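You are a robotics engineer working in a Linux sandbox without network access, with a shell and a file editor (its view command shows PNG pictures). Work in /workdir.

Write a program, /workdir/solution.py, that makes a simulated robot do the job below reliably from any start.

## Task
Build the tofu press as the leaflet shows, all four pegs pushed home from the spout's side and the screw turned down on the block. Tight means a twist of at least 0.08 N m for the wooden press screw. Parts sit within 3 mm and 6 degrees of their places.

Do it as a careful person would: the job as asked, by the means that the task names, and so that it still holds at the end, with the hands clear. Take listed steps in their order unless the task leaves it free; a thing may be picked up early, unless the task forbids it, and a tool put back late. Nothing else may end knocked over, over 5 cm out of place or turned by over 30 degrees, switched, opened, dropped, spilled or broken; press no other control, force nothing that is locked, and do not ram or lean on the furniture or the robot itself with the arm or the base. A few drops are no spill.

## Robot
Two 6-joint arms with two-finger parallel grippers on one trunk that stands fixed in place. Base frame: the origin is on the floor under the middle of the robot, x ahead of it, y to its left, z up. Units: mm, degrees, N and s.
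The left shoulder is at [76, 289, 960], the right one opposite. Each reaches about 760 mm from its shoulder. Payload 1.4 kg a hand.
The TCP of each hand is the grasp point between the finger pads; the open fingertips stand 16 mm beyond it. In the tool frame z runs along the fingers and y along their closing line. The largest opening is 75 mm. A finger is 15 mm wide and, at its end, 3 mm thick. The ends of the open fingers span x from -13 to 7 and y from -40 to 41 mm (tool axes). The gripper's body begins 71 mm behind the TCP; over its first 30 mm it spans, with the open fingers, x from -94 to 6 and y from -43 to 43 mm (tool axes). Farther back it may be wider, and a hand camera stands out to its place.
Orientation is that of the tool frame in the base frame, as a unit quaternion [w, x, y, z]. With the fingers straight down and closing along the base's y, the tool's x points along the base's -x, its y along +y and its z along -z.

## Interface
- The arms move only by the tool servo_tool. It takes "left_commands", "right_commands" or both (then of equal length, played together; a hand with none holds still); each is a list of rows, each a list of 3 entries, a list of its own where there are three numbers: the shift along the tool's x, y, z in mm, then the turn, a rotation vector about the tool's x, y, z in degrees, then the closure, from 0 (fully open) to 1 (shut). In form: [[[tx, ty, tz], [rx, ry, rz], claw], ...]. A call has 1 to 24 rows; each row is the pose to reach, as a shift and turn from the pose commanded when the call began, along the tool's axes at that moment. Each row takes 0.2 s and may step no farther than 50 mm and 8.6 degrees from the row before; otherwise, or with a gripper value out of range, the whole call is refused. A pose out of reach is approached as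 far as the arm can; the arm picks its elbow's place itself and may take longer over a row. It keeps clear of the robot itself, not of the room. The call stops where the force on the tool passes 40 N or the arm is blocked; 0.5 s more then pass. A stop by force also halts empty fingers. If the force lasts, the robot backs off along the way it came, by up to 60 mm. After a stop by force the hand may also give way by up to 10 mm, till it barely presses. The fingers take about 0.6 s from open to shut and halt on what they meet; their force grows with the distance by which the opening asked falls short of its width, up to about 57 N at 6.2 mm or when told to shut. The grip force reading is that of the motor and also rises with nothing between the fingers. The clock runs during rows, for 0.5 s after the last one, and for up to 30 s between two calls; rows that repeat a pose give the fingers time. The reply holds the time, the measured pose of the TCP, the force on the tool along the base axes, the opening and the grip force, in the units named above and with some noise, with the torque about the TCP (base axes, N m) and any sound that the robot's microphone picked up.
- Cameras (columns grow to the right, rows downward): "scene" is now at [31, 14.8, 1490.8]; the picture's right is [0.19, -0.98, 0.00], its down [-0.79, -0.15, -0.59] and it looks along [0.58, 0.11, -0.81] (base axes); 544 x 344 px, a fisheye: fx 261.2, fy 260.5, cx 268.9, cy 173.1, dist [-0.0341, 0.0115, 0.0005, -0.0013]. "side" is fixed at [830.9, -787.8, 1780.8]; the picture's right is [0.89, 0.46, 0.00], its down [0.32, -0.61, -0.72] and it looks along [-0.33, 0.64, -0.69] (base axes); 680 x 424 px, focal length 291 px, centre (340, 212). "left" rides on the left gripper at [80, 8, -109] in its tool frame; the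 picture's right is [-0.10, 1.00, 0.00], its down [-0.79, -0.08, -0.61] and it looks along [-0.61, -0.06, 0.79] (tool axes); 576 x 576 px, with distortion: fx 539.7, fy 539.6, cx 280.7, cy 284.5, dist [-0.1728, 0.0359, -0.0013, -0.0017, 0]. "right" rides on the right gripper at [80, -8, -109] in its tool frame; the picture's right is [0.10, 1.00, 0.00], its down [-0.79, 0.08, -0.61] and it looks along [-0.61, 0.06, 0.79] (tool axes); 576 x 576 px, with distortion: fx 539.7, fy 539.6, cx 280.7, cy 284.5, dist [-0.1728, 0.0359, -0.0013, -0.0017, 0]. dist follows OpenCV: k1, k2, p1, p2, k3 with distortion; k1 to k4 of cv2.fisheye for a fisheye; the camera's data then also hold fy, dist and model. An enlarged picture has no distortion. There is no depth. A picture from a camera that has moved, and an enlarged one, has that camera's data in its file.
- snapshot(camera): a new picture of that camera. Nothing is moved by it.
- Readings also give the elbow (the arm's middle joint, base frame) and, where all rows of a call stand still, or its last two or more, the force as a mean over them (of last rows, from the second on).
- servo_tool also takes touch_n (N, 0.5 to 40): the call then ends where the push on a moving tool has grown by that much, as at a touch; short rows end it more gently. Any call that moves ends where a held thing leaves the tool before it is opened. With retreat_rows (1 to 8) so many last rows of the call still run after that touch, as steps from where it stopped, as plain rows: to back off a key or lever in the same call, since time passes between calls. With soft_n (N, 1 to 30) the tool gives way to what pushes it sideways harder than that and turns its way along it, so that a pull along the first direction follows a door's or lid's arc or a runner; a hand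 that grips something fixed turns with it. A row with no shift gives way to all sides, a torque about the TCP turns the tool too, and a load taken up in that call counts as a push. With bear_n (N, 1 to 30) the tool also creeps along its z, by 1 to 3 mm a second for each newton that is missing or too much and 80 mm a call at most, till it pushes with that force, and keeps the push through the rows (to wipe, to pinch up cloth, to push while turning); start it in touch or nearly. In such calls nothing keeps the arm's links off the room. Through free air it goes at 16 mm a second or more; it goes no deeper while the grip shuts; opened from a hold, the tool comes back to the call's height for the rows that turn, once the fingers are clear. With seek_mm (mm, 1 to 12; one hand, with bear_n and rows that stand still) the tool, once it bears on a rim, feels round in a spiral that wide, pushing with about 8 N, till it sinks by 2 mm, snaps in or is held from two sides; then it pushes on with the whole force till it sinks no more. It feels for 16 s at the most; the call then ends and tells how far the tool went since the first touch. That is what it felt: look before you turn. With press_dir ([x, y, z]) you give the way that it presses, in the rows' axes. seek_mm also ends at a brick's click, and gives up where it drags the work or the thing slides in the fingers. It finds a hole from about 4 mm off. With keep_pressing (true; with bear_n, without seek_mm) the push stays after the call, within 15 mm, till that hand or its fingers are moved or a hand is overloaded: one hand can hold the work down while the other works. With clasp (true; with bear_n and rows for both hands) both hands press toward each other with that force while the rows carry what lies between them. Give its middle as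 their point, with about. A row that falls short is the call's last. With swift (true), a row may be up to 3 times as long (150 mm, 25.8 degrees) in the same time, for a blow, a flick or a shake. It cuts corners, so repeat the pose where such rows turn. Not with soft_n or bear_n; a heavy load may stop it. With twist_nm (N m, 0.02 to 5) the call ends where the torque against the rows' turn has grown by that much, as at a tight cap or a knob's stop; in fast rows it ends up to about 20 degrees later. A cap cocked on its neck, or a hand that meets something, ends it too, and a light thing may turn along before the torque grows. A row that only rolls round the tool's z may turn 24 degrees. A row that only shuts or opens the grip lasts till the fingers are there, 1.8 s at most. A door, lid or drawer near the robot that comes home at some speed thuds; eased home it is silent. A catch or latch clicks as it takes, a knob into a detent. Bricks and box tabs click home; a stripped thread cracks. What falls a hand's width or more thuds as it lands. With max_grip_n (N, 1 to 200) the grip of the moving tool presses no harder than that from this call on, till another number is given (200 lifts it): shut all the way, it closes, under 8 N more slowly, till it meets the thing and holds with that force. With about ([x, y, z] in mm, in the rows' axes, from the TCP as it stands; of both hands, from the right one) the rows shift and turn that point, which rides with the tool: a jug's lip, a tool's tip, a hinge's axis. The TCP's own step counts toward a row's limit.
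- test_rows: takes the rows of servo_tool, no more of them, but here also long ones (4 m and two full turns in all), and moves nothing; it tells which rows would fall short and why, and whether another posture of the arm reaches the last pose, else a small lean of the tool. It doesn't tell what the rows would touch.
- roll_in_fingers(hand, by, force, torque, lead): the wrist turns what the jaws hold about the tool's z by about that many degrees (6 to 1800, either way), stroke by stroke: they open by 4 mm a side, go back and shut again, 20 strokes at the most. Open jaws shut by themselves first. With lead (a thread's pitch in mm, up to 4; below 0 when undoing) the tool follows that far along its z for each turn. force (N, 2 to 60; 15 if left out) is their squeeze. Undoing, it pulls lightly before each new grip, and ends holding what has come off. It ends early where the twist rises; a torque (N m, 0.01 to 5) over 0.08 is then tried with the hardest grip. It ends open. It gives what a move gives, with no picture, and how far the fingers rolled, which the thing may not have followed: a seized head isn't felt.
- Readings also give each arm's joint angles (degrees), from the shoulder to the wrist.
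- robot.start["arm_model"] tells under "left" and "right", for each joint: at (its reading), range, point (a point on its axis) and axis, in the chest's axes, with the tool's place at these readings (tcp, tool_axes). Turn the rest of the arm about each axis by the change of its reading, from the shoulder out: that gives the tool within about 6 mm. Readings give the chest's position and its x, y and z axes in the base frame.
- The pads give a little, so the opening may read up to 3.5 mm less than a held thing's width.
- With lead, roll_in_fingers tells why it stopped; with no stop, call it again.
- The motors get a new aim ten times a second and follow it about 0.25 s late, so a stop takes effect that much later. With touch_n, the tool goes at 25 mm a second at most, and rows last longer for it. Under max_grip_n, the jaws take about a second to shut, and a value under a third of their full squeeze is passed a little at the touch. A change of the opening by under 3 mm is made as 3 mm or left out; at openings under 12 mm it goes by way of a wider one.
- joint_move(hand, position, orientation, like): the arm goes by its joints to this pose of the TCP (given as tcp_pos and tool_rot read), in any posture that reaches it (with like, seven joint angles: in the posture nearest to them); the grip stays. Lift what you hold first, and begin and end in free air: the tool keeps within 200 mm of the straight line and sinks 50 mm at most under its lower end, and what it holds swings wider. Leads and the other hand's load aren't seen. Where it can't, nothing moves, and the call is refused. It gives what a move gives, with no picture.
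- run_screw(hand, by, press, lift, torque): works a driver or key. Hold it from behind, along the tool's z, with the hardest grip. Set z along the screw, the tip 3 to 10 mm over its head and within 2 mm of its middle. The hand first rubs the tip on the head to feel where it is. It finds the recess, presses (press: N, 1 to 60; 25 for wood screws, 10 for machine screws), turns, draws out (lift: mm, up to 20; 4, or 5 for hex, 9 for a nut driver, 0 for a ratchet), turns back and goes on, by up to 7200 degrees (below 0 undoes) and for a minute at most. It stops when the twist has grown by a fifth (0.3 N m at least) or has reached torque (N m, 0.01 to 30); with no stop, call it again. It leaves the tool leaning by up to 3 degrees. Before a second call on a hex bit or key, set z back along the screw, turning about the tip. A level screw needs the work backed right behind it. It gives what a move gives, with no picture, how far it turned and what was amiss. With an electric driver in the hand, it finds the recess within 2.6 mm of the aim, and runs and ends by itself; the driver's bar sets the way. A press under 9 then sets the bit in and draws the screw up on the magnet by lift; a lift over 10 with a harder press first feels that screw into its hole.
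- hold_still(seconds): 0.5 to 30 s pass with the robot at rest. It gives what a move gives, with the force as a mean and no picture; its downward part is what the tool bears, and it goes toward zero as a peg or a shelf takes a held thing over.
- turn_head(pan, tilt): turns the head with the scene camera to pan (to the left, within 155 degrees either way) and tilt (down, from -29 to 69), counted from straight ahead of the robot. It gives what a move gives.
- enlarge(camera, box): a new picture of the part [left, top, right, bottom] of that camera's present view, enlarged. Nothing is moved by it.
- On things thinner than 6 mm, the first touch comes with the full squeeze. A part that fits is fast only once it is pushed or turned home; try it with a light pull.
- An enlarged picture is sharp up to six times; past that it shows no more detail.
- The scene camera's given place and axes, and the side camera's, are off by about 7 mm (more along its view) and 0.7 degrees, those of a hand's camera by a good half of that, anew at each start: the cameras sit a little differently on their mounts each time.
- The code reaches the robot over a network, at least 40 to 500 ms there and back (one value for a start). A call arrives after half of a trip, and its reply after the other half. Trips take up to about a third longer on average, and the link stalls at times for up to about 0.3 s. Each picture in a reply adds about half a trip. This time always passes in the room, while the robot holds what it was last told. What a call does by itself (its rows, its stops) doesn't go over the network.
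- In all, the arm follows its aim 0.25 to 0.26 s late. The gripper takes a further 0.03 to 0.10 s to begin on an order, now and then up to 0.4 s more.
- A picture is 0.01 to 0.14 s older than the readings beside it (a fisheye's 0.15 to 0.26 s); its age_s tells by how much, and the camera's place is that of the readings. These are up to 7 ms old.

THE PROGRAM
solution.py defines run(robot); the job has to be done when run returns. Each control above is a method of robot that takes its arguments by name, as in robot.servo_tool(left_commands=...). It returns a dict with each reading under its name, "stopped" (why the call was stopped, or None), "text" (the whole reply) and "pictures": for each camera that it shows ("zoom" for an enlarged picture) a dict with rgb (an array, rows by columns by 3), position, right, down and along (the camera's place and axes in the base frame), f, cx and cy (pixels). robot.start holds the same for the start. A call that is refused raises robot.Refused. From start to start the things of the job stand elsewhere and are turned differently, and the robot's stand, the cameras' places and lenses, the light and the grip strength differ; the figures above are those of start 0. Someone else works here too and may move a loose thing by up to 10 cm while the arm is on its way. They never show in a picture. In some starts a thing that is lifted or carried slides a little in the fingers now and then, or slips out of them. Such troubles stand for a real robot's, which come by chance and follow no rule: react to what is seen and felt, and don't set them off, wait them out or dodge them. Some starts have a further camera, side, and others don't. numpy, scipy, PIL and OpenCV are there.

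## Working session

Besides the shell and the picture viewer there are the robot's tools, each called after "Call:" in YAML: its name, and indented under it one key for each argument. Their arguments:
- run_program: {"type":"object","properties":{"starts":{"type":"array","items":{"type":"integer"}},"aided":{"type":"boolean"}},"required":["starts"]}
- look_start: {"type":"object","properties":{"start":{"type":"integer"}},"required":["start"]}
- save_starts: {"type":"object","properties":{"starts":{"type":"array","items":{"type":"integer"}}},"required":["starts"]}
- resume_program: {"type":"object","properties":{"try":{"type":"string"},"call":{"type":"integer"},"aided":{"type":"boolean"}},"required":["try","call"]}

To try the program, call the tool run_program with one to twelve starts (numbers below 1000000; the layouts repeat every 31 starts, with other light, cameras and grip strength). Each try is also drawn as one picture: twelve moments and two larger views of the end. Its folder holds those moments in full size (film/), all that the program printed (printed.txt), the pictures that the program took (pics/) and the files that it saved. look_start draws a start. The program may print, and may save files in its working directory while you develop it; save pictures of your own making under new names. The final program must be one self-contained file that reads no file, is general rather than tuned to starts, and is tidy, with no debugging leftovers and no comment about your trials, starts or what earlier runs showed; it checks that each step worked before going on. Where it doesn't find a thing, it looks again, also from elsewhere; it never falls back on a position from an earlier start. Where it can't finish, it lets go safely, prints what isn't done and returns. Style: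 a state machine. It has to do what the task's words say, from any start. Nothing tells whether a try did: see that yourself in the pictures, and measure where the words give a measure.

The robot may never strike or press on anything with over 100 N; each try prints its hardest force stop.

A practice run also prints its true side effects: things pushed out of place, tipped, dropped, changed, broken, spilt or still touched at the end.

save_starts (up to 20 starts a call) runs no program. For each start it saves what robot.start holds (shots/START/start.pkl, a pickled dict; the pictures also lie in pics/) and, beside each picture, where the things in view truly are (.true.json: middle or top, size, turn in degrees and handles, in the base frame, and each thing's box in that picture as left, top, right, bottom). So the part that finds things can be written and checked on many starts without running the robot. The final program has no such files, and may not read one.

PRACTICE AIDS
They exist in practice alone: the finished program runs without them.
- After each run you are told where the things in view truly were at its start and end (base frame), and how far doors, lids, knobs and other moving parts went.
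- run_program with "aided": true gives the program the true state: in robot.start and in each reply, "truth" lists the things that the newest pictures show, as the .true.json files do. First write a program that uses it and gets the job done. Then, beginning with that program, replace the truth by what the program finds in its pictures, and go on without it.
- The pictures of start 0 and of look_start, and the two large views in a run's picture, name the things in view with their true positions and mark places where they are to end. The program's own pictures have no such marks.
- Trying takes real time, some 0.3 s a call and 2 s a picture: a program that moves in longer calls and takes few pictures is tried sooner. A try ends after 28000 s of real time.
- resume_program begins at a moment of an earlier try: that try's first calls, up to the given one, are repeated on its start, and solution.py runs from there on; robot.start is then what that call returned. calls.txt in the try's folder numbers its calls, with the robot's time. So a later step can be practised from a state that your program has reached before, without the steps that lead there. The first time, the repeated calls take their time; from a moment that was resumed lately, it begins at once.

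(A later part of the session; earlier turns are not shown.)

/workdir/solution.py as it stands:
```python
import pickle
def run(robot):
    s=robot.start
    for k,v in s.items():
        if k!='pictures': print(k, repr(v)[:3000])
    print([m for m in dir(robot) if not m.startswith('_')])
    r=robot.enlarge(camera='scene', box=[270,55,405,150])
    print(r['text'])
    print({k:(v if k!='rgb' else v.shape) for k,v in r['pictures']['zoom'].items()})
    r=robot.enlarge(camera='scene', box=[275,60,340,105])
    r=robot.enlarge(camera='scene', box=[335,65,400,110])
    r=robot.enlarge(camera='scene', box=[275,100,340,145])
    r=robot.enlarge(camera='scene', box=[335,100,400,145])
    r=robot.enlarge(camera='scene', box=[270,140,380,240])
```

View /workdir/pics/ov.png

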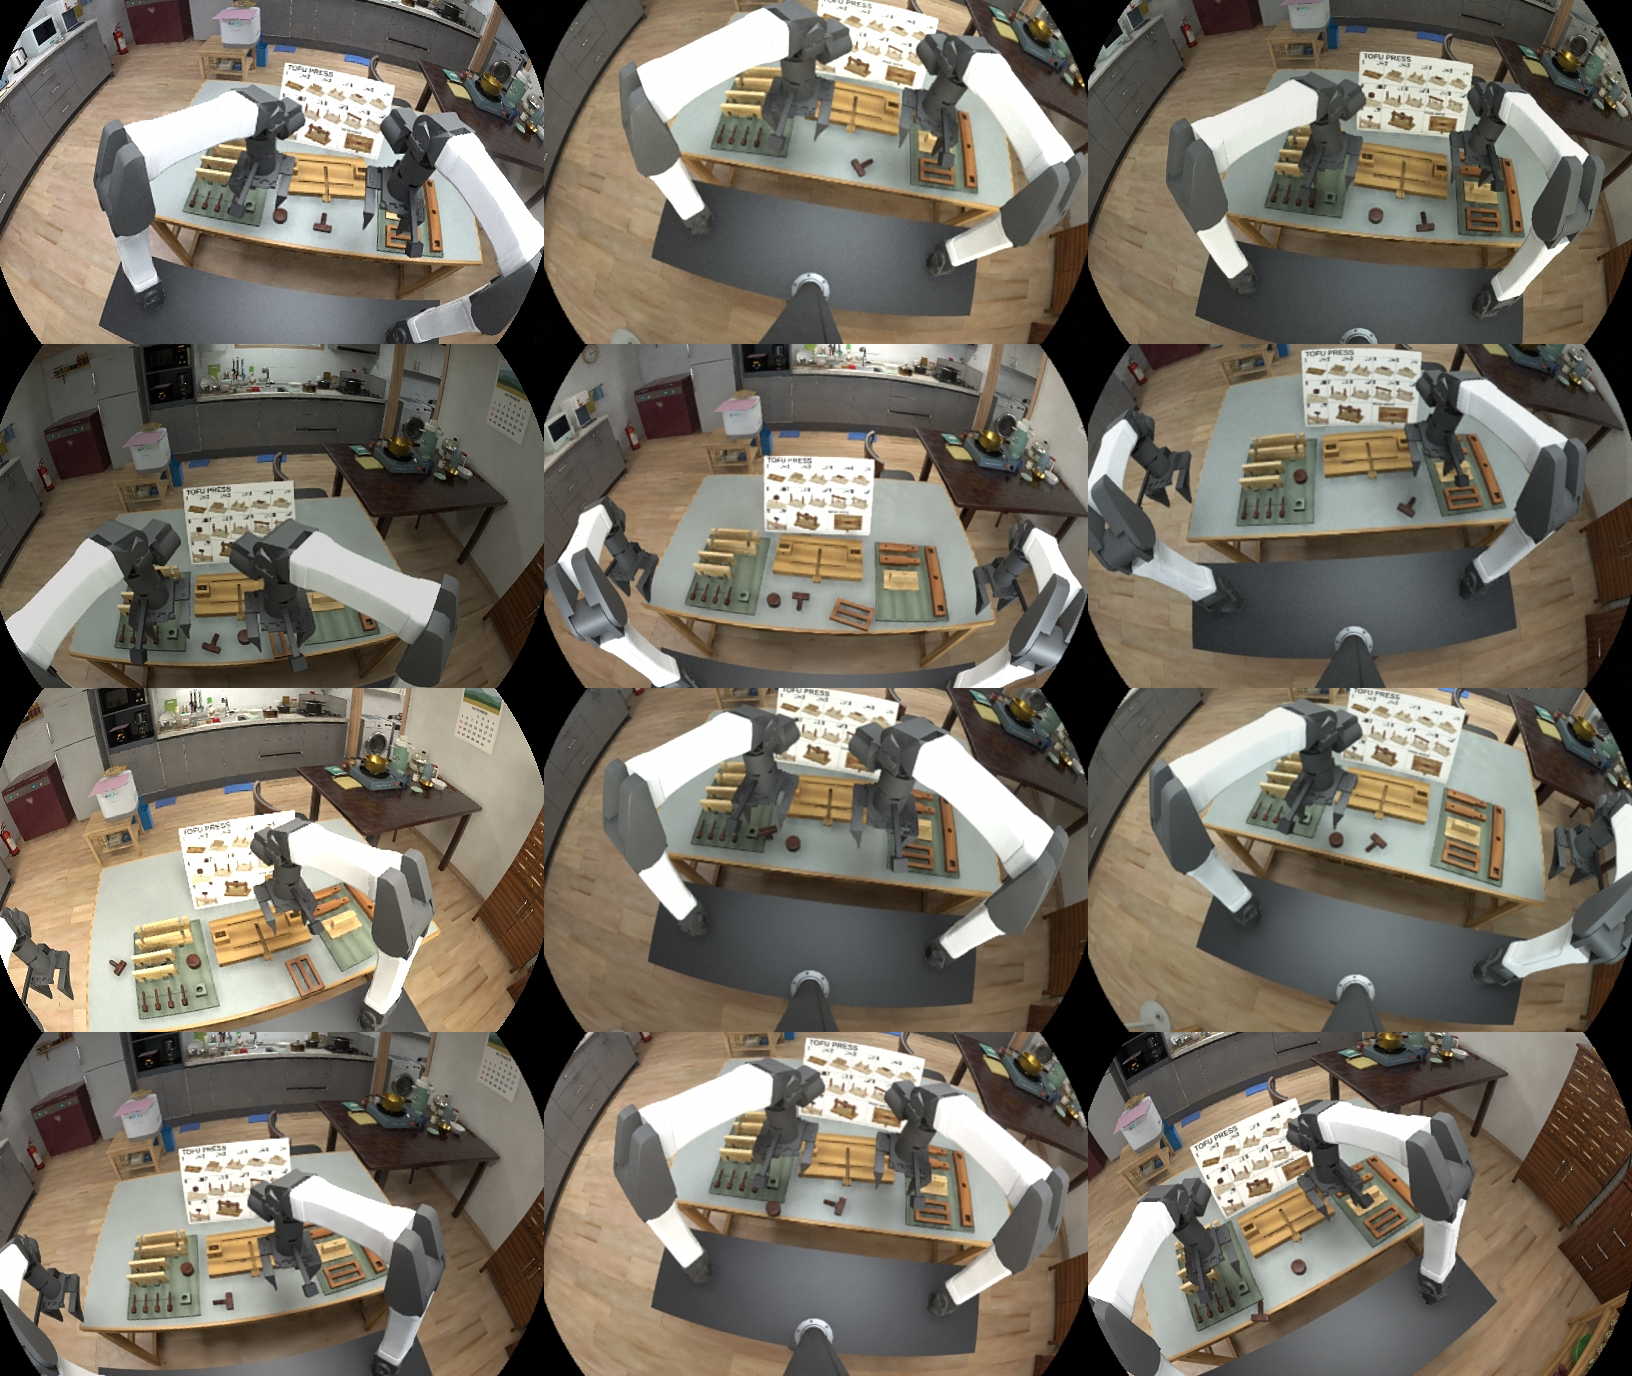

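```bash
mkdir -p /workdir/src && cd /workdir; cat > src/x_base.py <<'E'
import time, pickle
import numpy as np, cv2
from scipy.spatial.transform import Rotation as Rot
A=np.array
def quat(q): return Rot.from_quat([q[1],q[2],q[3],q[0]]).as_matrix()
def rv(v): return Rot.from_rotvec(np.radians(v)).as_matrix()
DOWN=np.diag([-1.,1,-1])
def down(yaw=0,pitch=0): return rv([0,0,yaw])@rv([0,pitch,0])@DOWN
class X:
    def __init__(s,robot):
        s.r=robot; s.last=robot.start; s.claw={'left':0,'right':0}
    def pose(s,h): return A(s.last[h+'_tcp_pos'],float),quat(s.last[h+'_tool_rot'])
    def go(s,h,p,R,claw=None,step=40,**kw):
        p0,R0=s.pose(h)
        if claw is not None: s.claw[h]=claw
        d=R0.T@(A(p,float)-p0); w=np.degrees(Rot.from_matrix(R0.T@R).as_rotvec())
        n=int(max(np.linalg.norm(d)/step,np.linalg.norm(w)/8,1)+0.999)
        if n>24:
            s.go(h,p0+(A(p)-p0)/2,R0@rv(w/2),step=step,**kw); return s.go(h,p,R,step=step,**kw)
        rows=[[(d*(i+1)/n).tolist(),(w*(i+1)/n).tolist(),s.claw[h]] for i in range(n)]
        t=time.time()
        s.last=s.r.servo_tool(**{h+'_commands':rows},**kw)
        p1,R1=s.pose(h)
        print('go',h,np.round(p,1),'err',np.round(p1-p,1),np.round(np.degrees(Rot.from_matrix(R1@R.T).as_rotvec()),1),'F',s.last[h+'_force'],s.last['stopped'],'real %.2f'%(time.time()-t),s.last[h+'_joint angles'])
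        return s.last
E
cat > src/e1.py <<'E'
def run(robot):
    x=X(robot)
    x.go('left',[260,480,1000],down(0))
    print(x.last['text']); print(list(x.last.keys()), list(x.last['pictures'].keys()))
    x.go('right',[260,-480,1000],down(0))
    r=robot.turn_head(pan=-5,tilt=45)
    t=time.time()
    r=robot.snapshot(camera='scene'); print(time.time()-t)
    c=r['pictures']['scene']; print(c['rgb'].shape,time.time()-t)
    def proj(P):
        v=A(P)-c['position']; q=A([v@c['right'],v@c['down'],v@c['along']])
        th=np.arctan2(np.hypot(q[0],q[1]),q[2]); k=th/np.hypot(q[0],q[1])
        return A([c['cx']+c['f']*k*q[0],c['cy']+c['f']*k*q[1]])
    def z(P,h):
        u=proj(P); robot.enlarge(camera='scene',box=[int(u[0]-h),int(u[1]-h),int(u[0]+h),int(u[1]+h)])
    z([585,-87,771],50); z([520,270,771],55); z([520,-400,760],55)
    z([760,-90,870],60)
    # leaflet with the hand camera
    x.go('right',[450,-200,1050],down(0,-15))
    robot.snapshot(camera='right')
    x.go('right',[560,-120,980],down(0,-25))
    robot.snapshot(camera='right')
E
cat src/x_base.py src/e1.py > solution.py
```

```text
(no output)
```

Call:
run_program:
  starts: [0]
  aided: true

```text
start 0: the program ran to its end; ended at 12 s after 12 calls; force stops 0; side effects: none; picture: runs/003_start0/film.png
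truly, at the start (base frame, mm): tofu press base middle [585.0, -87.0, 771.0], turned -84.0 degrees; long side board middle [665.0, 234.0, 781.0], turned -89.0 degrees; long side board middle [610.0, 233.0, 781.0], turned -89.0 degrees; short end board middle [555.0, 277.0, 777.0], turned -89.0 degrees; short end board middle [500.0, 277.0, 777.0], turned -89.0 degrees; slatted drain grate middle [393.0, -369.0, 755.0], turned -92.0 degrees; press lid middle [496.0, -372.0, 776.0], turned -92.0 degrees; round pressure block middle [412.0, 44.0, 753.0], turned 95.0 degrees; press upright middle [641.0, -378.0, 757.0], turned -2.0 degrees; press upright middle [579.0, -376.0, 757.0], turned -2.0 degrees; cross beam middle [503.0, -504.0, 758.0], turned -2.0 degrees; locking peg middle [419.0, 333.0, 755.0], turned -89.0 degrees; locking peg middle [420.0, 289.0, 755.0], turned -89.0 degrees; locking peg middle [420.0, 245.0, 755.0], turned -89.0 degrees; locking peg middle [421.0, 201.0, 755.0], turned -89.0 degrees; wooden press screw middle [416.0, -93.0, 749.0], turned -92.0 degrees
truly, at the end (base frame, mm): tofu press base middle [585.0, -87.0, 771.0], turned -84.0 degrees; long side board middle [665.0, 234.0, 781.0], turned -89.0 degrees; long side board middle [610.0, 233.0, 781.0], turned -89.0 degrees; short end board middle [555.0, 277.0, 777.0], turned -89.0 degrees; short end board middle [500.0, 277.0, 777.0], turned -89.0 degrees; slatted drain grate middle [393.0, -369.0, 755.0], turned -92.0 degrees; press lid middle [496.0, -372.0, 776.0], turned -92.0 degrees; round pressure block middle [412.0, 44.0, 753.0], turned 95.0 degrees; press upright middle [641.0, -378.0, 757.0], turned -2.0 degrees; press upright middle [579.0, -376.0, 757.0], turned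 -2.0 degrees; cross beam middle [503.0, -504.0, 758.0], turned -2.0 degrees; locking peg middle [419.0, 333.0, 755.0], turned -89.0 degrees; locking peg middle [420.0, 289.0, 755.0], turned -89.0 degrees; locking peg middle [420.0, 245.0, 755.0], turned -89.0 degrees; locking peg middle [421.0, 201.0, 755.0], turned -89.0 degrees; wooden press screw middle [416.0, -93.0, 749.0], turned -92.0 degrees
go left [ 260  480 1000] err [ 0.7 -1.7 -1.6] [ 0.5 -0.2  0.2] F [-2.1, -1.4, -1.6] None real 5.89 [-36.0, 6.4, 0.0, 93.6, 79.6, 90.2, -35.8]
clock: 2.7
left_tcp_pos: [260.7, 478.3, 998.4]
left_tool_rot: [0.002, -0.002, 1.0, 0.004]
left_force: [-2.1, -1.4, -1.6]
left_ft_torque: [0.01, 0.01, 0.04]
left_gripper_width: 74.9
left_grasp_force: 0.0
left_joint angles: [-36.0, 6.4, 0.0, 93.6, 79.6, 90.2, -35.8]
left_elbow: [100.1, 329.0, 1221.9]
right_tcp_pos: [277.6, -185.3, 1024.3]
right_tool_rot: [0.0, 0.0, 1.0, 0.003]
right_force: [0.4, 0.5, 0.2]
right_ft_torque: [0.0, 0.03, -0.03]
right_gripper_width: 74.9
right_grasp_force: 0.0
right_joint angles: [23.5, 3.5, 0.0, 90.9, 85.5, 89.6, 23.5]
right_elbow: [93.1, -286.1, 1224.1]
left joints allow a turn about the tool's z of: [80.0, -160.0]
chest position: [0.1, 0.1, 960.2]
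chest axes: [[1.0, 0.0, 0.0], [0.0, 1.0, 0.0], [0.0, 0.0, 1.0]]
head pan, tilt: [10.9, 53.6]
['stopped', 'text', 'clock', 'left_tcp_pos', 'left_tool_rot', 'left_force', 'left_ft_torque', 'left_gripper_width', 'left_grasp_force', 'left_joint angles', 'left_elbow', 'right_tcp_pos', 'right_tool_rot', 'right_force', 'right_ft_torque', 'right_gripper_width', 'right_grasp_force', 'right_joint angles', 'right_elbow', "left joints allow a turn about the tool's z of", 'chest position', 'chest axes', 'head pan, tilt', 'truth', 'pictures'] []
go right [ 260 -480 1000] err [-5.   2.5  0.1] [ 0.1  0.7 -0.1] F [-2.0, 1.3, -1.3] None real 3.85 [-36.4, 6.3, 0.0, 93.5, 80.8, 90.3, -36.3]
3.954399585723877
(344, 544, 3) 3.9544472694396973
go right [ 450 -200 1050] err [ 1.  -2.5  3.2] [ 0.1 -0.5  0.4] F [-3.2, -1.8, -2.2] None real 6.18 [14.0, 30.5, 0.0, 47.6, 86.7, 93.5, 13.1]
go right [ 560 -120  980] err [-17.2 -13.7   4.1] [-0.5  2.7  0. ] F [0.4, -0.4, -0.8] None real 2.53 [20.0, 57.9, 0.0, 16.5, 84.7, 97.9, 18.5]
```

```bash
cd /workdir; ls runs; ls runs/003*/pics; cat runs/003*/calls.txt
```

```text
002_start0
003_start0
000_left.json
000_left.png
000_right.json
000_right.png
000_scene.json
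000_scene.png
000_side.json
000_side.png
005_scene.json
005_scene.png
006_zoom.json
006_zoom.png
007_zoom.json
007_zoom.png
008_zoom.json
008_zoom.png
009_zoom.json
009_zoom.png
011_right.json
011_right.png
014_right.json
014_right.png
1 2.7 s servo_tool
2 5.0 s servo_tool
3 6.3 s turn_head
4 6.5 s snapshot
5 6.8 s enlarge
6 7.0 s enlarge
7 7.3 s enlarge
8 7.6 s enlarge
9 10.2 s servo_tool
10 10.3 s snapshot
11 11.9 s servo_tool
12 12.1 s snapshot
```

```bash
cd /workdir; cat > mont.py <<'E'
import sys,cv2,numpy as np
out=sys.argv[1]; cols=int(sys.argv[2]); fs=sys.argv[3:]
ims=[cv2.imread(f) for f in fs]
H=max(i.shape[0] for i in ims); W=max(i.shape[1] for i in ims)
rows=(len(ims)+cols-1)//cols
M=np.zeros((rows*H,cols*W,3),np.uint8)
for k,(i,f) in enumerate(zip(ims,fs)):
    y,x=k//cols*H,k%cols*W
    M[y:y+i.shape[0],x:x+i.shape[1]]=i
    cv2.putText(M,f.split('/')[-1][:-4],(x+3,y+14),0,0.5,(0,255,255),1)
cv2.imwrite(out,M)
E
cd runs/003_start0/pics; python3 /workdir/mont.py /workdir/pics/m.png 3 006_zoom.png 007_zoom.png 008_zoom.png 009_zoom.png 011_right.png 014_right.png
```

```text
(no output)
```

View /workdir/pics/m.png

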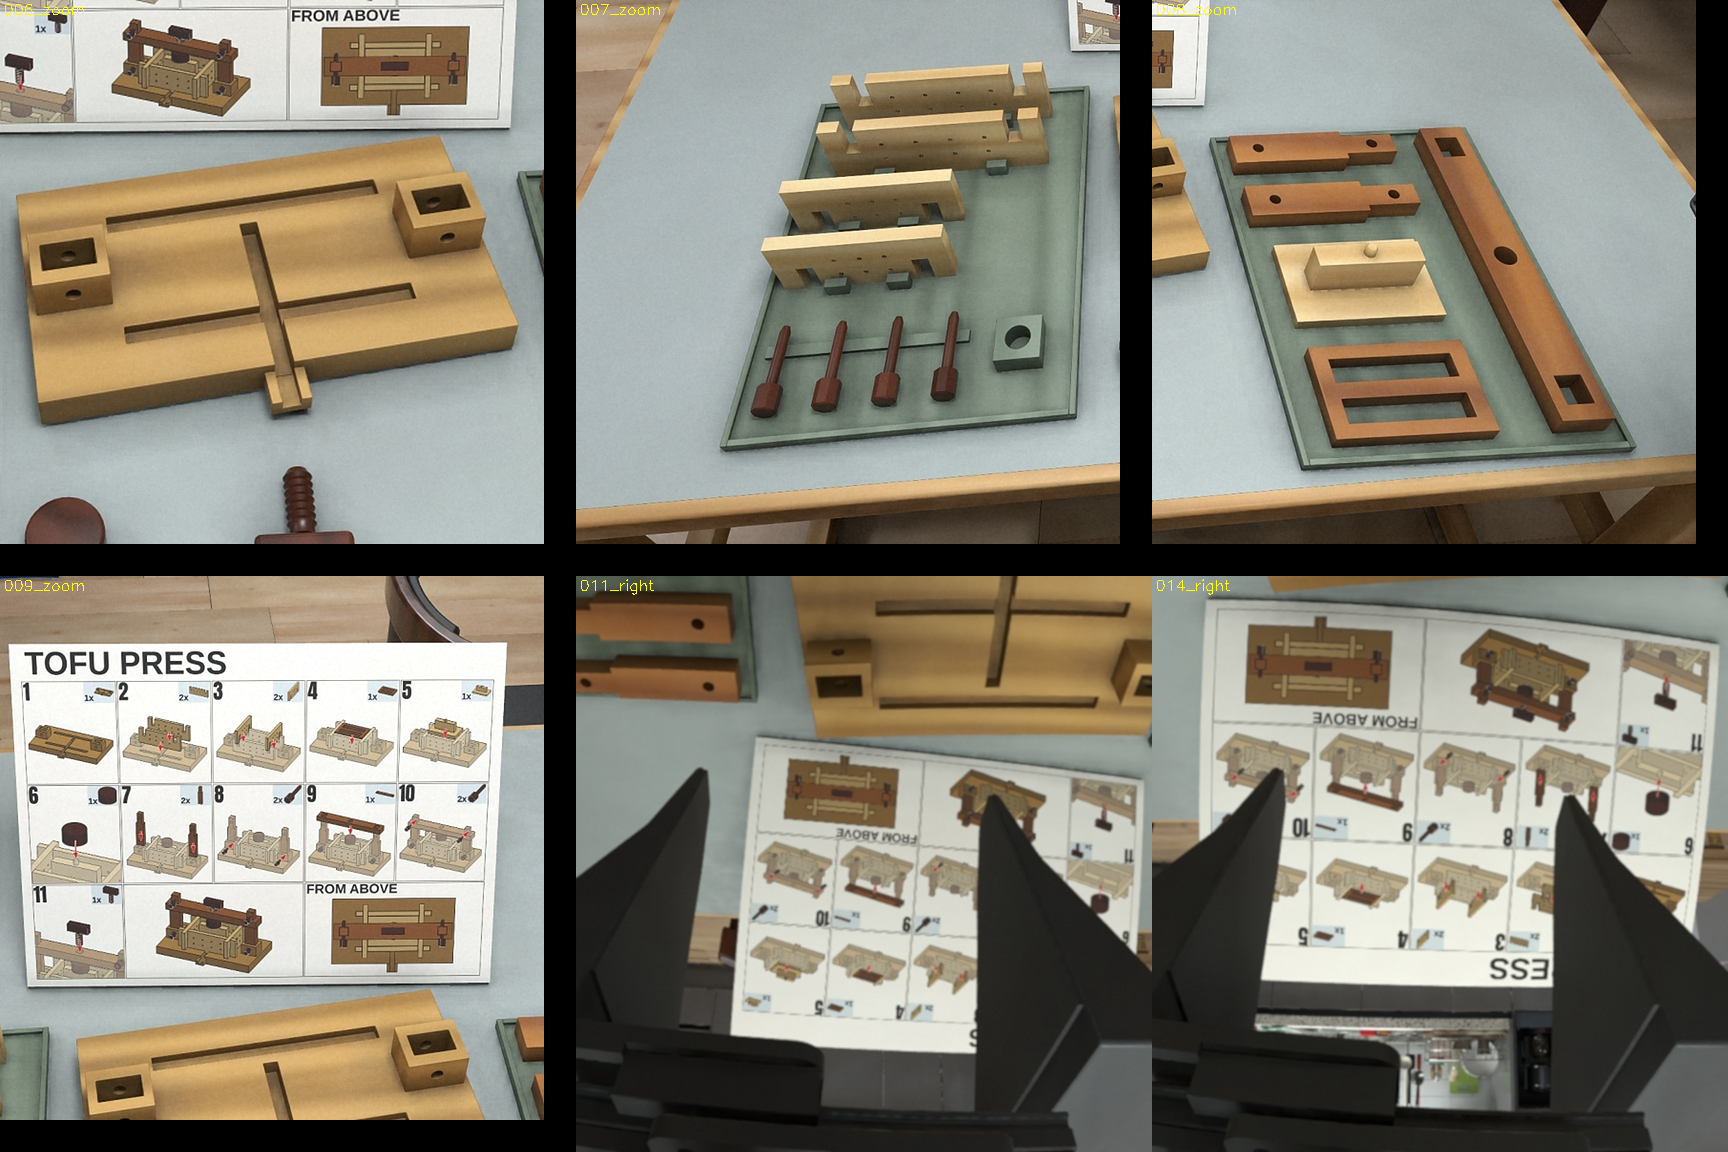

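```bash
cd /workdir; cat > kin0.py <<'E'
import pickle,numpy as np
A=np.array
for s in [0,3,4,9]:
    d=pickle.load(open(f'shots/{s}/start.pkl','rb'))
    for h in ['left','right']:
        m=d['arm_model'][h]; P=A(m['point']); X=A(m['axis']); q=m['at']
        # wrist point
        a,b=X[5],X[6]; t=np.linalg.lstsq(np.c_[a,-b],P[6]-P[5],rcond=None)[0]; W=P[5]+a*t[0]
        T=A(m['tool_axes'])
        u=P[3]-P[1]; f=P[4]-P[3]; w=W-P[4]
        rad=P[1]-P[0]; r=rad.copy(); r[2]=0; r/=np.linalg.norm(r)
        ang=lambda v: np.degrees(np.arctan2(v@r,v[2]))
        print(s,h,q,'az %.2f'%np.degrees(np.arctan2(X[1][0]*-1,X[1][1])),'L',np.round([np.linalg.norm(rad[:2]),np.linalg.norm(u),np.linalg.norm(f),np.linalg.norm(w)],2),'ang',np.round([ang(u)-q[1],ang(f)-q[1]-q[3],ang(w)-q[1]-q[3]-q[4]],2),'tcp',np.round(T@(A(m['tcp'])-W),2),np.round(T@X[6],4),'lat',np.round([(W-P[0])@X[1]],2), np.round(T@X[5],3))
E
python3 kin0.py
```

```text
0 left [34.55, 22.02, 0.0, 80.73, 77.08, 90.47, 34.56] az -34.55 L [ 20.06 263.95 252.21  74.01] ang [-0.000e+00 -1.377e+01 -1.000e-02] tcp [ 4.3960e+01 -3.0000e-02  1.6629e+02] [ 0.      0.     -1.0001] lat [0.04] [-0.824 -0.567 -0.   ]
0 right [23.51, 3.53, 0.0, 90.88, 85.47, 89.62, 23.47] az 23.51 L [ 19.97 264.   252.22  73.99] ang [  0.   -13.77  -0.05] tcp [ 4.4020e+01 -7.0000e-02  1.6635e+02] [-0.  0.  1.] lat [0.02] [ 0.917 -0.398 -0.   ]
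3 left [26.6, 8.97, 0.0, 83.34, 87.69, 89.75, 26.58] az -26.60 L [ 20.04 264.03 252.18  74.  ] ang [ -0.   -13.75  -0.04] tcp [4.4020e+01 1.0000e-02 1.6629e+02] [ 0.  0. -1.] lat [0.01] [-0.894 -0.447  0.   ]
3 right [42.64, 14.23, 0.0, 81.04, 84.49, 89.53, 42.4] az 42.63 L [ 20.03 263.98 252.31  74.07] ang [-1.000e-02 -1.377e+01  4.000e-02] tcp [4.4020e+01 5.0000e-02 1.6625e+02] [-0.      0.      1.0001] lat [-0.03] [ 0.738 -0.674 -0.   ]
4 left [-37.72, 5.33, 0.0, 96.6, 78.06, 90.46, -37.68] az 37.72 L [ 19.96 264.04 252.33  74.  ] ang [  -0.    -13.75 -359.96] tcp [4.4090e+01 1.0000e-02 1.6632e+02] [ 0.     -0.     -1.0001] lat [-0.05] [-0.791  0.611  0.   ]
4 right [-28.64, 5.06, 0.0, 102.4, 72.22, 90.52, -28.37] az -28.64 L [ 20.05 264.02 252.25  74.02] ang [-1.000e-02 -1.376e+01 -2.000e-02] tcp [4.3990e+01 1.0000e-02 1.6626e+02] [-1.000e-04  0.000e+00  9.999e-01] lat [0.04] [ 0.88   0.475 -0.   ]
9 left [-32.51, 5.45, 0.0, 101.74, 72.38, 90.56, -32.2] az 32.51 L [ 20.   263.99 252.2   73.91] ang [-1.000e-02 -1.376e+01 -9.000e-02] tcp [ 4.4040e+01 -3.0000e-02  1.6635e+02] [-0.  0. -1.] lat [0.02] [-0.846  0.533 -0.   ]
9 right [31.86, 16.74, 0.0, 87.84, 75.16, 89.57, 31.61] az 31.86 L [ 20.03 263.99 252.21  73.98] ang [ -0.   -13.76  -0.02] tcp [ 4.3940e+01 -3.0000e-02  1.6634e+02] [-0.      0.      1.0001] lat [0.08] [ 0.852 -0.524 -0.   ]
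```

```bash
cd /workdir; cat > src/x_kin.py <<'E'
SIDE={'left':-1,'right':1}
LIM=A([[-148,173],[-88,118],[14,175],[-88,88],[2,178],[-118,118]],float)
def fk(h,q):
    s=SIDE[h]; Rz=rv([0,0,s*q[0]]); a=np.radians([q[1],q[1]+q[2]-13.76,q[1]+q[2]+q[3]])
    L=A([264,252.24,74.])
    W=A([60,-300.*s,960])+Rz@A([20+L@np.sin(a),0,L@np.cos(a)])
    R=Rz@rv([0,q[1]+q[2]+q[3],0])@rv([s*(q[4]-90),0,0])@rv([0,0,s*q[5]])
    return W+R@A([44,0,166.3]),R
def ik(h,p,R):
    s=SIDE[h]; W=A(p,float)-R@A([44,0,166.3])-A([60,-300.*s,960])
    az=np.degrees(np.arctan2(W[1],W[0])); M=rv([0,0,-az])@R; z=M[:,2]
    roll=-np.degrees(np.arcsin(z[1])); pit=np.degrees(np.arctan2(z[0],z[2])); pit=(pit+30)%360-30
    N=rv([-roll,0,0])@rv([0,-pit,0])@M; q6=np.degrees(np.arctan2(N[1,0],N[0,0]))
    r=np.hypot(W[0],W[1])-20-74*np.sin(np.radians(pit)); hh=W[2]-74*np.cos(np.radians(pit)); d=np.hypot(r,hh)
    c=(d*d-264**2-252.24**2)/(2*264*252.24); e=np.degrees(np.arccos(np.clip(c,-1,1)))
    q2=np.degrees(np.arctan2(r,hh)-np.arctan2(252.24*np.sin(np.radians(e)),264+252.24*np.cos(np.radians(e))))
    q3=e+13.76
    q=A([s*az,q2,q3,pit-q2-q3,90+s*roll,s*q6])
    m=np.minimum(q-LIM[:,0],LIM[:,1]-q); m[2]=min(516.24-d,175-q3)
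    return q,m.min()
CAM={'left':A([80,8,-109.]),'right':A([80,-8,-109.])}
def look(h,P,dist,elev,az=0):
    """tool pose whose camera looks at P from dist, elev deg below the horizon, heading az"""
    R=down(az,-(90-elev-37.6)); v=rv([0,0,az])@A([np.cos(np.radians(elev)),0,-np.sin(np.radians(elev))])
    return A(P,float)-dist*v-R@CAM[h],R
def proj(c,P):
    v=A(P,float)-c['position']; q=A([v@c['right'],v@c['down'],v@c['along']])
    if c.get('model')=='fisheye':
        th=np.arctan2(np.hypot(q[0],q[1]),q[2]); k=th/np.hypot(q[0],q[1])
    else: k=1/q[2]
    return A([c['cx']+c['f']*k*q[0],c['cy']+c['f']*k*q[1]])
E
cat src/x_base.py src/x_kin.py > xl.py; python3 -c "
from xl import *
np.set_printoptions(precision=1,suppress=True)
print(fk('left',[34.55, 22.02, 80.73, 77.08, 90.47, 34.56]))
print(ik('right',*fk('right',[20.0, 57.9, 36.5, 84.7, 67.9, 18.5])))
for h,P,d,e,a in [('left',[610,233,790],300,50,0),('left',[520,277,790],300,70,0),('left',[420,260,755],250,80,0),('left',[420,260,755],250,35,0),('right',[585,-200,780],280,55,10),('right',[585,-87,780],300,60,30),('right',[600,-376,760],280,60,0),('right',[496,-372,780],280,35,0),('right',[503,-504,780],280,75,0),('right',[416,-93,750],230,85,20)]:
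    p,R=look(h,P,d,e,a); print(h,p,*ik(h,p,R))
"

```

```text
(array([323.1,  90.2, 968.6]), array([[-1., -0.,  0.],
       [-0.,  1.,  0.],
       [-0.,  0., -1.]]))
(array([20. , 57.9, 36.5, 84.7, 67.9, 18.5]), np.float64(3.2999999999999545))
left [501.7 225.  914.3] [ 8.9 53.5 41.3 82.8 90.4  8.9] 5.1866064150231495
left [460.7 269.  943.8] [  3.6  68.1  13.8 115.7  88.9   3.4] -27.717330608883017
left [397.  252.  867.5] [ 6.  56.9 56.8 93.7 87.2  5.4] -5.711922838132068
left [324.1 252.  818.3] [ 10.6   5.6 138.1  19.2  93.2  10.1] 36.887593814448564
right [ 499.3 -207.   896.8] [11.8 65.5 23.2 93.9 89.9  1.8] -5.885530060232014
right [ 507.3 -122.6  921.2] [ 22.6  70.1  13.8 103.6  91.   -7.3] -53.517028830179015
right [ 524.9 -368.   883.9] [ -7.3  73.4  13.8 100.4  91.   -7.2] -31.074201812619663
right [ 375.6 -364.   860.5] [-11.7  10.7 120.6  31.7  86.5 -11.2] 54.44905277172782
right [ 462.5 -496.   919.1] [-21.1  73.3  13.8 114.1  98.  -19.6] -58.24906040020994
right [402.6 -89.4 844.2] [ 28.8  83.4  13.8 115.1  85.3   7.4] -33.77443269023752
```

```bash
cd /workdir; cat > src/e2.py <<'E'
def run(robot):
    x=X(robot); T=time.time()
    def zoom(cam,P,h,tag):
        c=robot.snapshot(camera=cam)['pictures'][cam] if cam not in cache else cache[cam]
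        cache[cam]=c
        u=proj(c,P); H,W=c['rgb'].shape[:2]
        u=np.clip(u,h,[W-h,H-h])
        t=time.time()
        r=robot.enlarge(camera=cam,box=[int(u[0]-h),int(u[1]-h),int(u[0]+h),int(u[1]+h)])
        z=r['pictures']['zoom']; z['rgb']
        print(tag,z['rgb'].shape,z['f'],'%.1f'%(time.time()-t),r['text'][:200])
        pickle.dump(dict(z,read={k:v for k,v in r.items() if k not in('pictures',)},last={k:v for k,v in x.last.items() if k!='pictures'}),open(tag+'.pkl','wb'))
    cache={}
    def view(h,P,d,e,a,tag,half=200):
        p,R=look(h,P,d,e,a); print(ik(h,p,R)); x.go(h,p,R); cache.clear()
        t=time.time()
        r=robot.enlarge(camera=h,box=[288-half,max(0,200-half),288+half,max(0,200-half)+2*half]); z=r['pictures']['zoom']
        print(tag,z['rgb'].shape,z['f'],'%.1f'%(time.time()-t))
        pickle.dump(dict(z,last={k:v for k,v in x.last.items() if k!='pictures'}),open(tag+'.pkl','wb'))
    if abs(robot.start['left_tcp_pos'][0]-323.1)<1:
        x.go('left',[260,480,1000],down(0)); x.go('right',[260,-480,1000],down(0))
        robot.turn_head(pan=-5,tilt=45)
        for k,P in enumerate([[585,-10,771],[585,-170,771],[640,233,790],[530,277,780],[420,300,755],[420,160,755],[610,-378,757],[496,-372,776],[393,-369,755],[600,-504,758],[400,-504,758],[416,-30,750]]):
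            zoom('scene',P,23,'h%02d'%k)
        for k,P in enumerate([[800,20,920],[800,-160,920],[740,20,800],[740,-160,800]]):
            zoom('scene',P,25,'l%02d'%k)
        view('left',[660,233,770],300,45,0,'a0')
        view('left',[560,277,747],280,50,0,'a1')
        view('left',[460,260,747],220,62,0,'a2')
        view('left',[460,260,747],230,38,0,'a3')
        x.go('left',[260,480,1000],down(0))
        view('right',[620,-200,770],280,45,10,'b0')
        view('right',[620,-87,770],300,45,25,'b1')
        view('right',[640,-376,750],280,48,0,'b2')
        view('right',[540,-372,760],280,35,0,'b3')
        view('right',[450,-93,740],220,62,20,'b4')
    else:
        x.go('right',[260,-480,1000],down(0))
        robot.turn_head(pan=10,tilt=45)
        for k,(p,R) in enumerate([([420,100,1150],down(0,-90)),([380,20,1100],down(-90,-60)),([350,20,1050],down(-70,-85)@rv([0,0,90])),([420,100,1100],down(0,-80)@rv([0,0,-100]))]):
            print(ik('left',p,R)); x.go('left',p,R); cache.clear()
            p,R=x.pose('left'); zoom('scene',p-R[:,2]*65,75,'g%02d'%k)
        x.go('left',[420,100,1150],down(0,-90))
        for k,c in enumerate([0,0.5,0.84,1]):
            x.go('left',[420,100,1150],down(0,-90),claw=c); x.go('left',[420,100,1150],down(0,-90),claw=c)
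            r=robot.enlarge(camera='left',box=[0,0,576,576]); z=r['pictures']['zoom']; print(x.last['left_gripper_width'],x.last['left_grasp_force'])
            pickle.dump(dict(z,last={k:v for k,v in x.last.items() if k!='pictures'}),open('f%d.pkl'%k,'wb'))
    print('total real',time.time()-T)
E
cat src/x_base.py src/x_kin.py src/e2.py > solution.py
```

```text
(no output)
```

Call:
run_program:
  starts: [0,4]

```text
start 0: the program ran to its end; ended at 32 s after 39 calls; force stops 0; side effects: none; picture: runs/004_start0/film.png
truly, at the start (base frame, mm): tofu press base middle [585.0, -87.0, 771.0], turned -84.0 degrees; long side board middle [665.0, 234.0, 781.0], turned -89.0 degrees; long side board middle [610.0, 233.0, 781.0], turned -89.0 degrees; short end board middle [555.0, 277.0, 777.0], turned -89.0 degrees; short end board middle [500.0, 277.0, 777.0], turned -89.0 degrees; slatted drain grate middle [393.0, -369.0, 755.0], turned -92.0 degrees; press lid middle [496.0, -372.0, 776.0], turned -92.0 degrees; round pressure block middle [412.0, 44.0, 753.0], turned 95.0 degrees; press upright middle [641.0, -378.0, 757.0], turned -2.0 degrees; press upright middle [579.0, -376.0, 757.0], turned -2.0 degrees; cross beam middle [503.0, -504.0, 758.0], turned -2.0 degrees; locking peg middle [419.0, 333.0, 755.0], turned -89.0 degrees; locking peg middle [420.0, 289.0, 755.0], turned -89.0 degrees; locking peg middle [420.0, 245.0, 755.0], turned -89.0 degrees; locking peg middle [421.0, 201.0, 755.0], turned -89.0 degrees; wooden press screw middle [416.0, -93.0, 749.0], turned -92.0 degrees
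truly, at the end (base frame, mm): tofu press base middle [585.0, -87.0, 771.0], turned -84.0 degrees; long side board middle [665.0, 234.0, 781.0], turned -89.0 degrees; long side board middle [610.0, 233.0, 781.0], turned -89.0 degrees; short end board middle [555.0, 277.0, 777.0], turned -89.0 degrees; short end board middle [500.0, 277.0, 777.0], turned -89.0 degrees; slatted drain grate middle [393.0, -369.0, 755.0], turned -92.0 degrees; press lid middle [494.0, -402.0, 776.0], turned -92.0 degrees; round pressure block middle [412.0, 44.0, 753.0], turned 95.0 degrees; press upright middle [641.0, -378.0, 757.0], turned -2.0 degrees; press upright middle [579.0, -376.0, 757.0], turned -2.0 degrees; cross beam middle [503.0, -504.0, 758.0], turned -2.0 degrees; locking peg middle [419.0, 333.0, 755.0], turned -89.0 degrees; locking peg middle [420.0, 289.0, 755.0], turned -89.0 degrees; locking peg middle [420.0, 245.0, 755.0], turned -89.0 degrees; locking peg middle [421.0, 201.0, 755.0], turned -89.0 degrees; wooden press screw middle [416.0, -93.0, 749.0], turned -92.0 degrees
16804938,
        4.01282801]), np.float64(27.958955628237064))
go left [464.5 269.  855.9] err [ 1.3 -4.5 -8.8] [0.5 1.3 0.4] F [3.7, 0.2, -0.1] None real 2.87 [4.6, 43.7, 0.0, 74.4, 60.8, 90.5, 4.9]
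a1 (576, 576, 3) 719.7 1.9
(array([ 6.39102498, 45.83311814, 79.782019  , 63.92630262, 88.93632449,
        6.3022505 ]), np.float64(24.07369737530314))
go left [417.4 252.  820.4] err [5.6 5.2 9.6] [ 0.5 -2.3 -0. ] F [-1.3, -0.5, 0.1] None real 1.88 [5.8, 43.9, 0.0, 80.1, 63.3, 89.6, 5.8]
a2 (576, 576, 3) 719.7 1.9
(array([  8.41131127,  21.02721031, 122.03107412,  22.69026731,
        92.08476245,   8.1506615 ]), np.float64(52.96892587653963))
go left [383.4 252.  802.9] err [-7.5 -2.3 -6.4] [-0.8  2.6 -0.3] F [1.8, -0.8, -2.1] None real 2.58 [8.4, 22.5, 0.0, 121.7, 24.0, 90.9, 8.1]
a3 (576, 576, 3) 719.7 1.9
go left [ 260  480 1000] err [-4.7 -3.2  0.9] [ 0.5 -1.3  0.3] F [-1.3, -1.7, -1.9] None real 5.71 [-36.8, 4.5, 0.0, 94.9, 79.3, 89.5, -36.5]
(array([11.08791902, 50.96445846, 55.54522787, 66.09163283, 90.1401109 ,
        1.07886007]), np.float64(21.908367165410397))
go right [ 515.6 -210.3  870.2] err [ 5.  -1.   2.7] [ 0.1 -0.7  0.2] F [-5.2, -1.7, -1.3] None real 6.33 [10.9, 51.6, 0.0, 53.7, 66.6, 90.1, 0.6]
b0 (576, 576, 3) 719.7 2.1
(array([20.93297794, 57.14565174, 40.90559076, 74.56718663, 89.47661796,
       -4.03326076]), np.float64(13.432813366996697))
go right [ 509.  -129.9  884.3] err [ 0.5 -1.8 -0.1] [-0.2 -0.1 -0.5] F [-6.3, -2.3, -1.7] None real 2.88 [20.8, 56.8, 0.0, 41.6, 74.2, 89.8, -3.7]
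b1 (576, 576, 3) 719.7 2.2
(array([-7.56704525, 65.47008722, 31.70950053, 78.45858137, 89.42113999,
       -7.5450006 ]), np.float64(6.316931269448105))
go right [ 540.8 -368.   855.5] err [-0.6  5.  -3.3] [-0.1  1.1  0.3] F [1.8, -0.4, -0.1] None real 3.88 [-6.9, 67.8, 0.0, 28.1, 80.9, 89.7, -7.2]
b2 (576, 576, 3) 719.7 2.9
(array([-10.30977076,  21.2275907 , 111.72049164,  29.91627166,
        86.93210253,  -9.84744911]), np.float64(58.08372834365552))
go right [ 419.6 -364.   840.5] err [ 4.  -1.8 -1.9] [-0.2 -1.  -0. ] F [1.4, 0.4, 0.1] None real 3.18 [-10.5, 21.6, 0.0, 111.9, 28.4, 86.9, -9.9]
b3 (576, 576, 3) 719.7 2.2
(array([28.44129721, 56.11899411, 62.36727504, 71.01163683, 88.59720245,
        8.32475376]), np.float64(16.98836316959796))
go right [ 407.2 -100.   813.4] err [-1.4 -5.5  7.8] [ 0.2 -0.1  0.6] F [-3.4, -2.4, 0.4] None real 5.12 [28.0, 54.2, 0.0, 64.1, 71.0, 88.6, 7.3]
b4 (576, 576, 3) 719.7 2.3
total real 112.37148666381836

start 4: the program ran to its end; ended at 32 s after 27 calls; force stops 0; side effects: none; picture: runs/004_start4/film.png
truly, at the start (base frame, mm): tofu press base middle [594.0, 14.0, 771.0], turned -93.0 degrees; long side board middle [661.0, 338.0, 781.0], turned -90.0 degrees; long side board middle [606.0, 338.0, 781.0], turned -90.0 degrees; short end board middle [552.0, 384.0, 777.0], turned -90.0 degrees; short end board middle [497.0, 384.0, 777.0], turned -90.0 degrees; slatted drain grate middle [384.0, -101.0, 748.0], turned -109.0 degrees; press lid middle [512.0, -277.0, 776.0], turned -94.0 degrees; round pressure block middle [419.0, 153.0, 753.0], turned 17.0 degrees; press upright middle [656.0, -289.0, 757.0], turned -4.0 degrees; press upright middle [594.0, -285.0, 757.0], turned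 -4.0 degrees; cross beam middle [512.0, -409.0, 758.0], turned -4.0 degrees; locking peg middle [417.0, 441.0, 755.0], turned -90.0 degrees; locking peg middle [417.0, 397.0, 755.0], turned -90.0 degrees; locking peg middle [417.0, 353.0, 755.0], turned -90.0 degrees; locking peg middle [416.0, 309.0, 755.0], turned -90.0 degrees; wooden press screw middle [423.0, 68.0, 749.0], turned 87.0 degrees
truly, at the end (base frame, mm): tofu press base middle [594.0, 14.0, 771.0], turned -93.0 degrees; long side board middle [661.0, 338.0, 781.0], turned -90.0 degrees; long side board middle [606.0, 338.0, 781.0], turned -90.0 degrees; short end board middle [552.0, 384.0, 777.0], turned -90.0 degrees; short end board middle [497.0, 384.0, 777.0], turned -90.0 degrees; slatted drain grate middle [384.0, -101.0, 748.0], turned -109.0 degrees; press lid middle [512.0, -277.0, 776.0], turned -94.0 degrees; round pressure block middle [419.0, 153.0, 753.0], turned 17.0 degrees; press upright middle [656.0, -289.0, 757.0], turned -4.0 degrees; press upright middle [594.0, -285.0, 757.0], turned -4.0 degrees; cross beam middle [512.0, -409.0, 758.0], turned -4.0 degrees; locking peg middle [417.0, 441.0, 755.0], turned -90.0 degrees; locking peg middle [417.0, 397.0, 755.0], turned -90.0 degrees; locking peg middle [417.0, 353.0, 755.0], turned -90.0 degrees; locking peg middle [416.0, 309.0, 755.0], turned -90.0 degrees; wooden press screw middle [423.0, 68.0, 749.0], turned 87.0 degrees
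, -15.6, 0.0, 122.9, -17.6, 135.5, 0.8]
g00 (544, 544, 3) 870.5 3.7 3.33 times; it has an f, cx and cy of its own
(array([ 26.27497398,  10.23050342,  79.72729429,  52.56324968,
        39.0544499 , -45.36397679]), np.float64(35.43675031662855))
go left [ 380   20 1100] err [-0.4 -0.6 -6.8] [ 0.6 -0.3  0.6] F [-2.1, -0.4, -0.7] None real 6.41 [26.7, 9.5, 0.0, 81.9, 50.6, 40.2, -44.8]
g01 (544, 544, 3) 879.8 2.9 3.37 times; it has an f, cx and cy of its own
(array([ 35.97700354, -13.9045165 , 152.47700846, -42.5467228 ,
        56.12406521, -93.36729837]), np.float64(22.522991535784513))
go left [ 350   20 1050] err [3.5 0.6 4.8] [-0.   0.8 -0.1] F [-0.9, -0.1, 2.0] None real 6.46 [35.3, -14.4, 0.0, 151.1, -40.3, 55.3, -92.9]
g02 (544, 544, 3) 836.9 2.8 3.20 times; it has an f, cx and cy of its own
(array([ 38.79376268, -18.47183618, 138.98709201, -17.76767763,
       128.09744165, 107.94632202]), np.float64(10.05367797645826))
go left [ 420  100 1100] err [-63.6 -72.1 -51.6] [-116.6   82.7    9.8] F [0.9, -0.1, -2.3] None real 3.33 [34.4, -17.9, 0.0, 144.3, -15.4, 57.2, -117.6]
g03 (544, 544, 3) 839.6 2.9 3.21 times; it has an f, cx and cy of its own
go left [ 420  100 1150] err [-1.2  2.4  6.8] [-0.2 -1.1  0.2] F [-1.1, 0.0, -1.6] None real 8.28 [45.9, -15.4, 0.0, 123.5, -19.8, 136.0, -1.0]
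go left [ 420  100 1150] err [0.1 0.  1.2] [0.1 0.3 0.1] F [-1.6, 1.7, -1.4] None real 1.81 [45.9, -14.6, 0.0, 122.7, -17.6, 136.0, 0.2]
go left [ 420  100 1150] err [0.5 0.5 1.2] [0.1 0.2 0.1] F [0.7, 1.5, 1.1] None real 2.78 [45.8, -14.6, 0.0, 122.8, -17.8, 135.9, 0.2]
75.0 0.1
go left [ 420  100 1150] err [ 0.5 -1.   4.7] [-0.8 -0.6  0. ] F [0.2, -0.9, 0.6] None real 2.78 [46.0, -14.6, 0.0, 122.8, -19.1, 136.0, 0.1]
go left [ 420  100 1150] err [ 0.4  0.5 -1.1] [-0.2 -0.   0. ] F [-1.3, 0.9, -0.3] None real 1.62 [45.8, -14.6, 0.0, 123.6, -19.1, 136.0, 0.1]
38.0 0.1
go left [ 420  100 1150] err [-0.3 -0.4 -2.5] [0.  0.2 0. ] F [0.4, 0.7, 0.0] None real 2.38 [46.0, -14.6, 0.0, 123.6, -18.7, 136.0, 0.1]
go left [ 420  100 1150] err [ 0.   0.1 -2.3] [ 0.2  0.2 -0. ] F [-1.0, 0.2, -0.2] None real 3.23 [45.9, -14.6, 0.0, 123.6, -18.7, 135.9, 0.0]
12.0 0.0
go left [ 420  100 1150] err [-0.1  0.3 -2.7] [0.5 0.3 0.2] F [-0.1, 0.9, -1.4] None real 1.88 [45.9, -14.6, 0.0, 123.4, -18.3, 135.9, -0.1]
go left [ 420  100 1150] err [-0.1 -0.1 -2.2] [ 0.5  0.3 -0. ] F [-1.1, 1.0, 0.6] None real 1.60 [46.0, -14.6, 0.0, 123.4, -18.4, 136.0, -0.2]
0.0 38.5
total real 88.57741451263428
```

```bash
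cd /workdir; ls runs runs/004* runs/005*
```

```text
runs:
002_start0
003_start0
004_start0
004_start4

runs/004_start0:
a0.pkl
a1.pkl
a2.pkl
a3.pkl
b0.pkl
b1.pkl
b2.pkl
b3.pkl
b4.pkl
calls.txt
film
film.png
h00.pkl
h01.pkl
h02.pkl
h03.pkl
h04.pkl
h05.pkl
h06.pkl
h07.pkl
h08.pkl
h09.pkl
h10.pkl
h11.pkl
l00.pkl
l01.pkl
l02.pkl
l03.pkl
pics
printed.txt
solution.py

runs/004_start4:
calls.txt
f0.pkl
f1.pkl
f2.pkl
f3.pkl
film
film.png
g00.pkl
g01.pkl
g02.pkl
g03.pkl
pics
printed.txt
solution.pyls: cannot access 'runs/005*': No such file or directory
```

```bash
cd /workdir; cat > pk2png.py <<'E'
import sys,pickle,cv2
for f in sys.argv[1:]:
    d=pickle.load(open(f,'rb')); cv2.imwrite(f[:-4]+'.png',d['rgb'][:,:,::-1])
E
python3 pk2png.py runs/004_start0/*.pkl runs/004_start4/*.pkl; cd runs/004_start0; python3 /workdir/mont.py /workdir/pics/m.png 3 h0[0-5].png;  python3 /workdir/mont.py /workdir/pics/m2.png 3 h0[6-9].png h1?.png; python3 /workdir/mont.py /workdir/pics/m3.png 2 l0?.png
```

```text
(no output)
```

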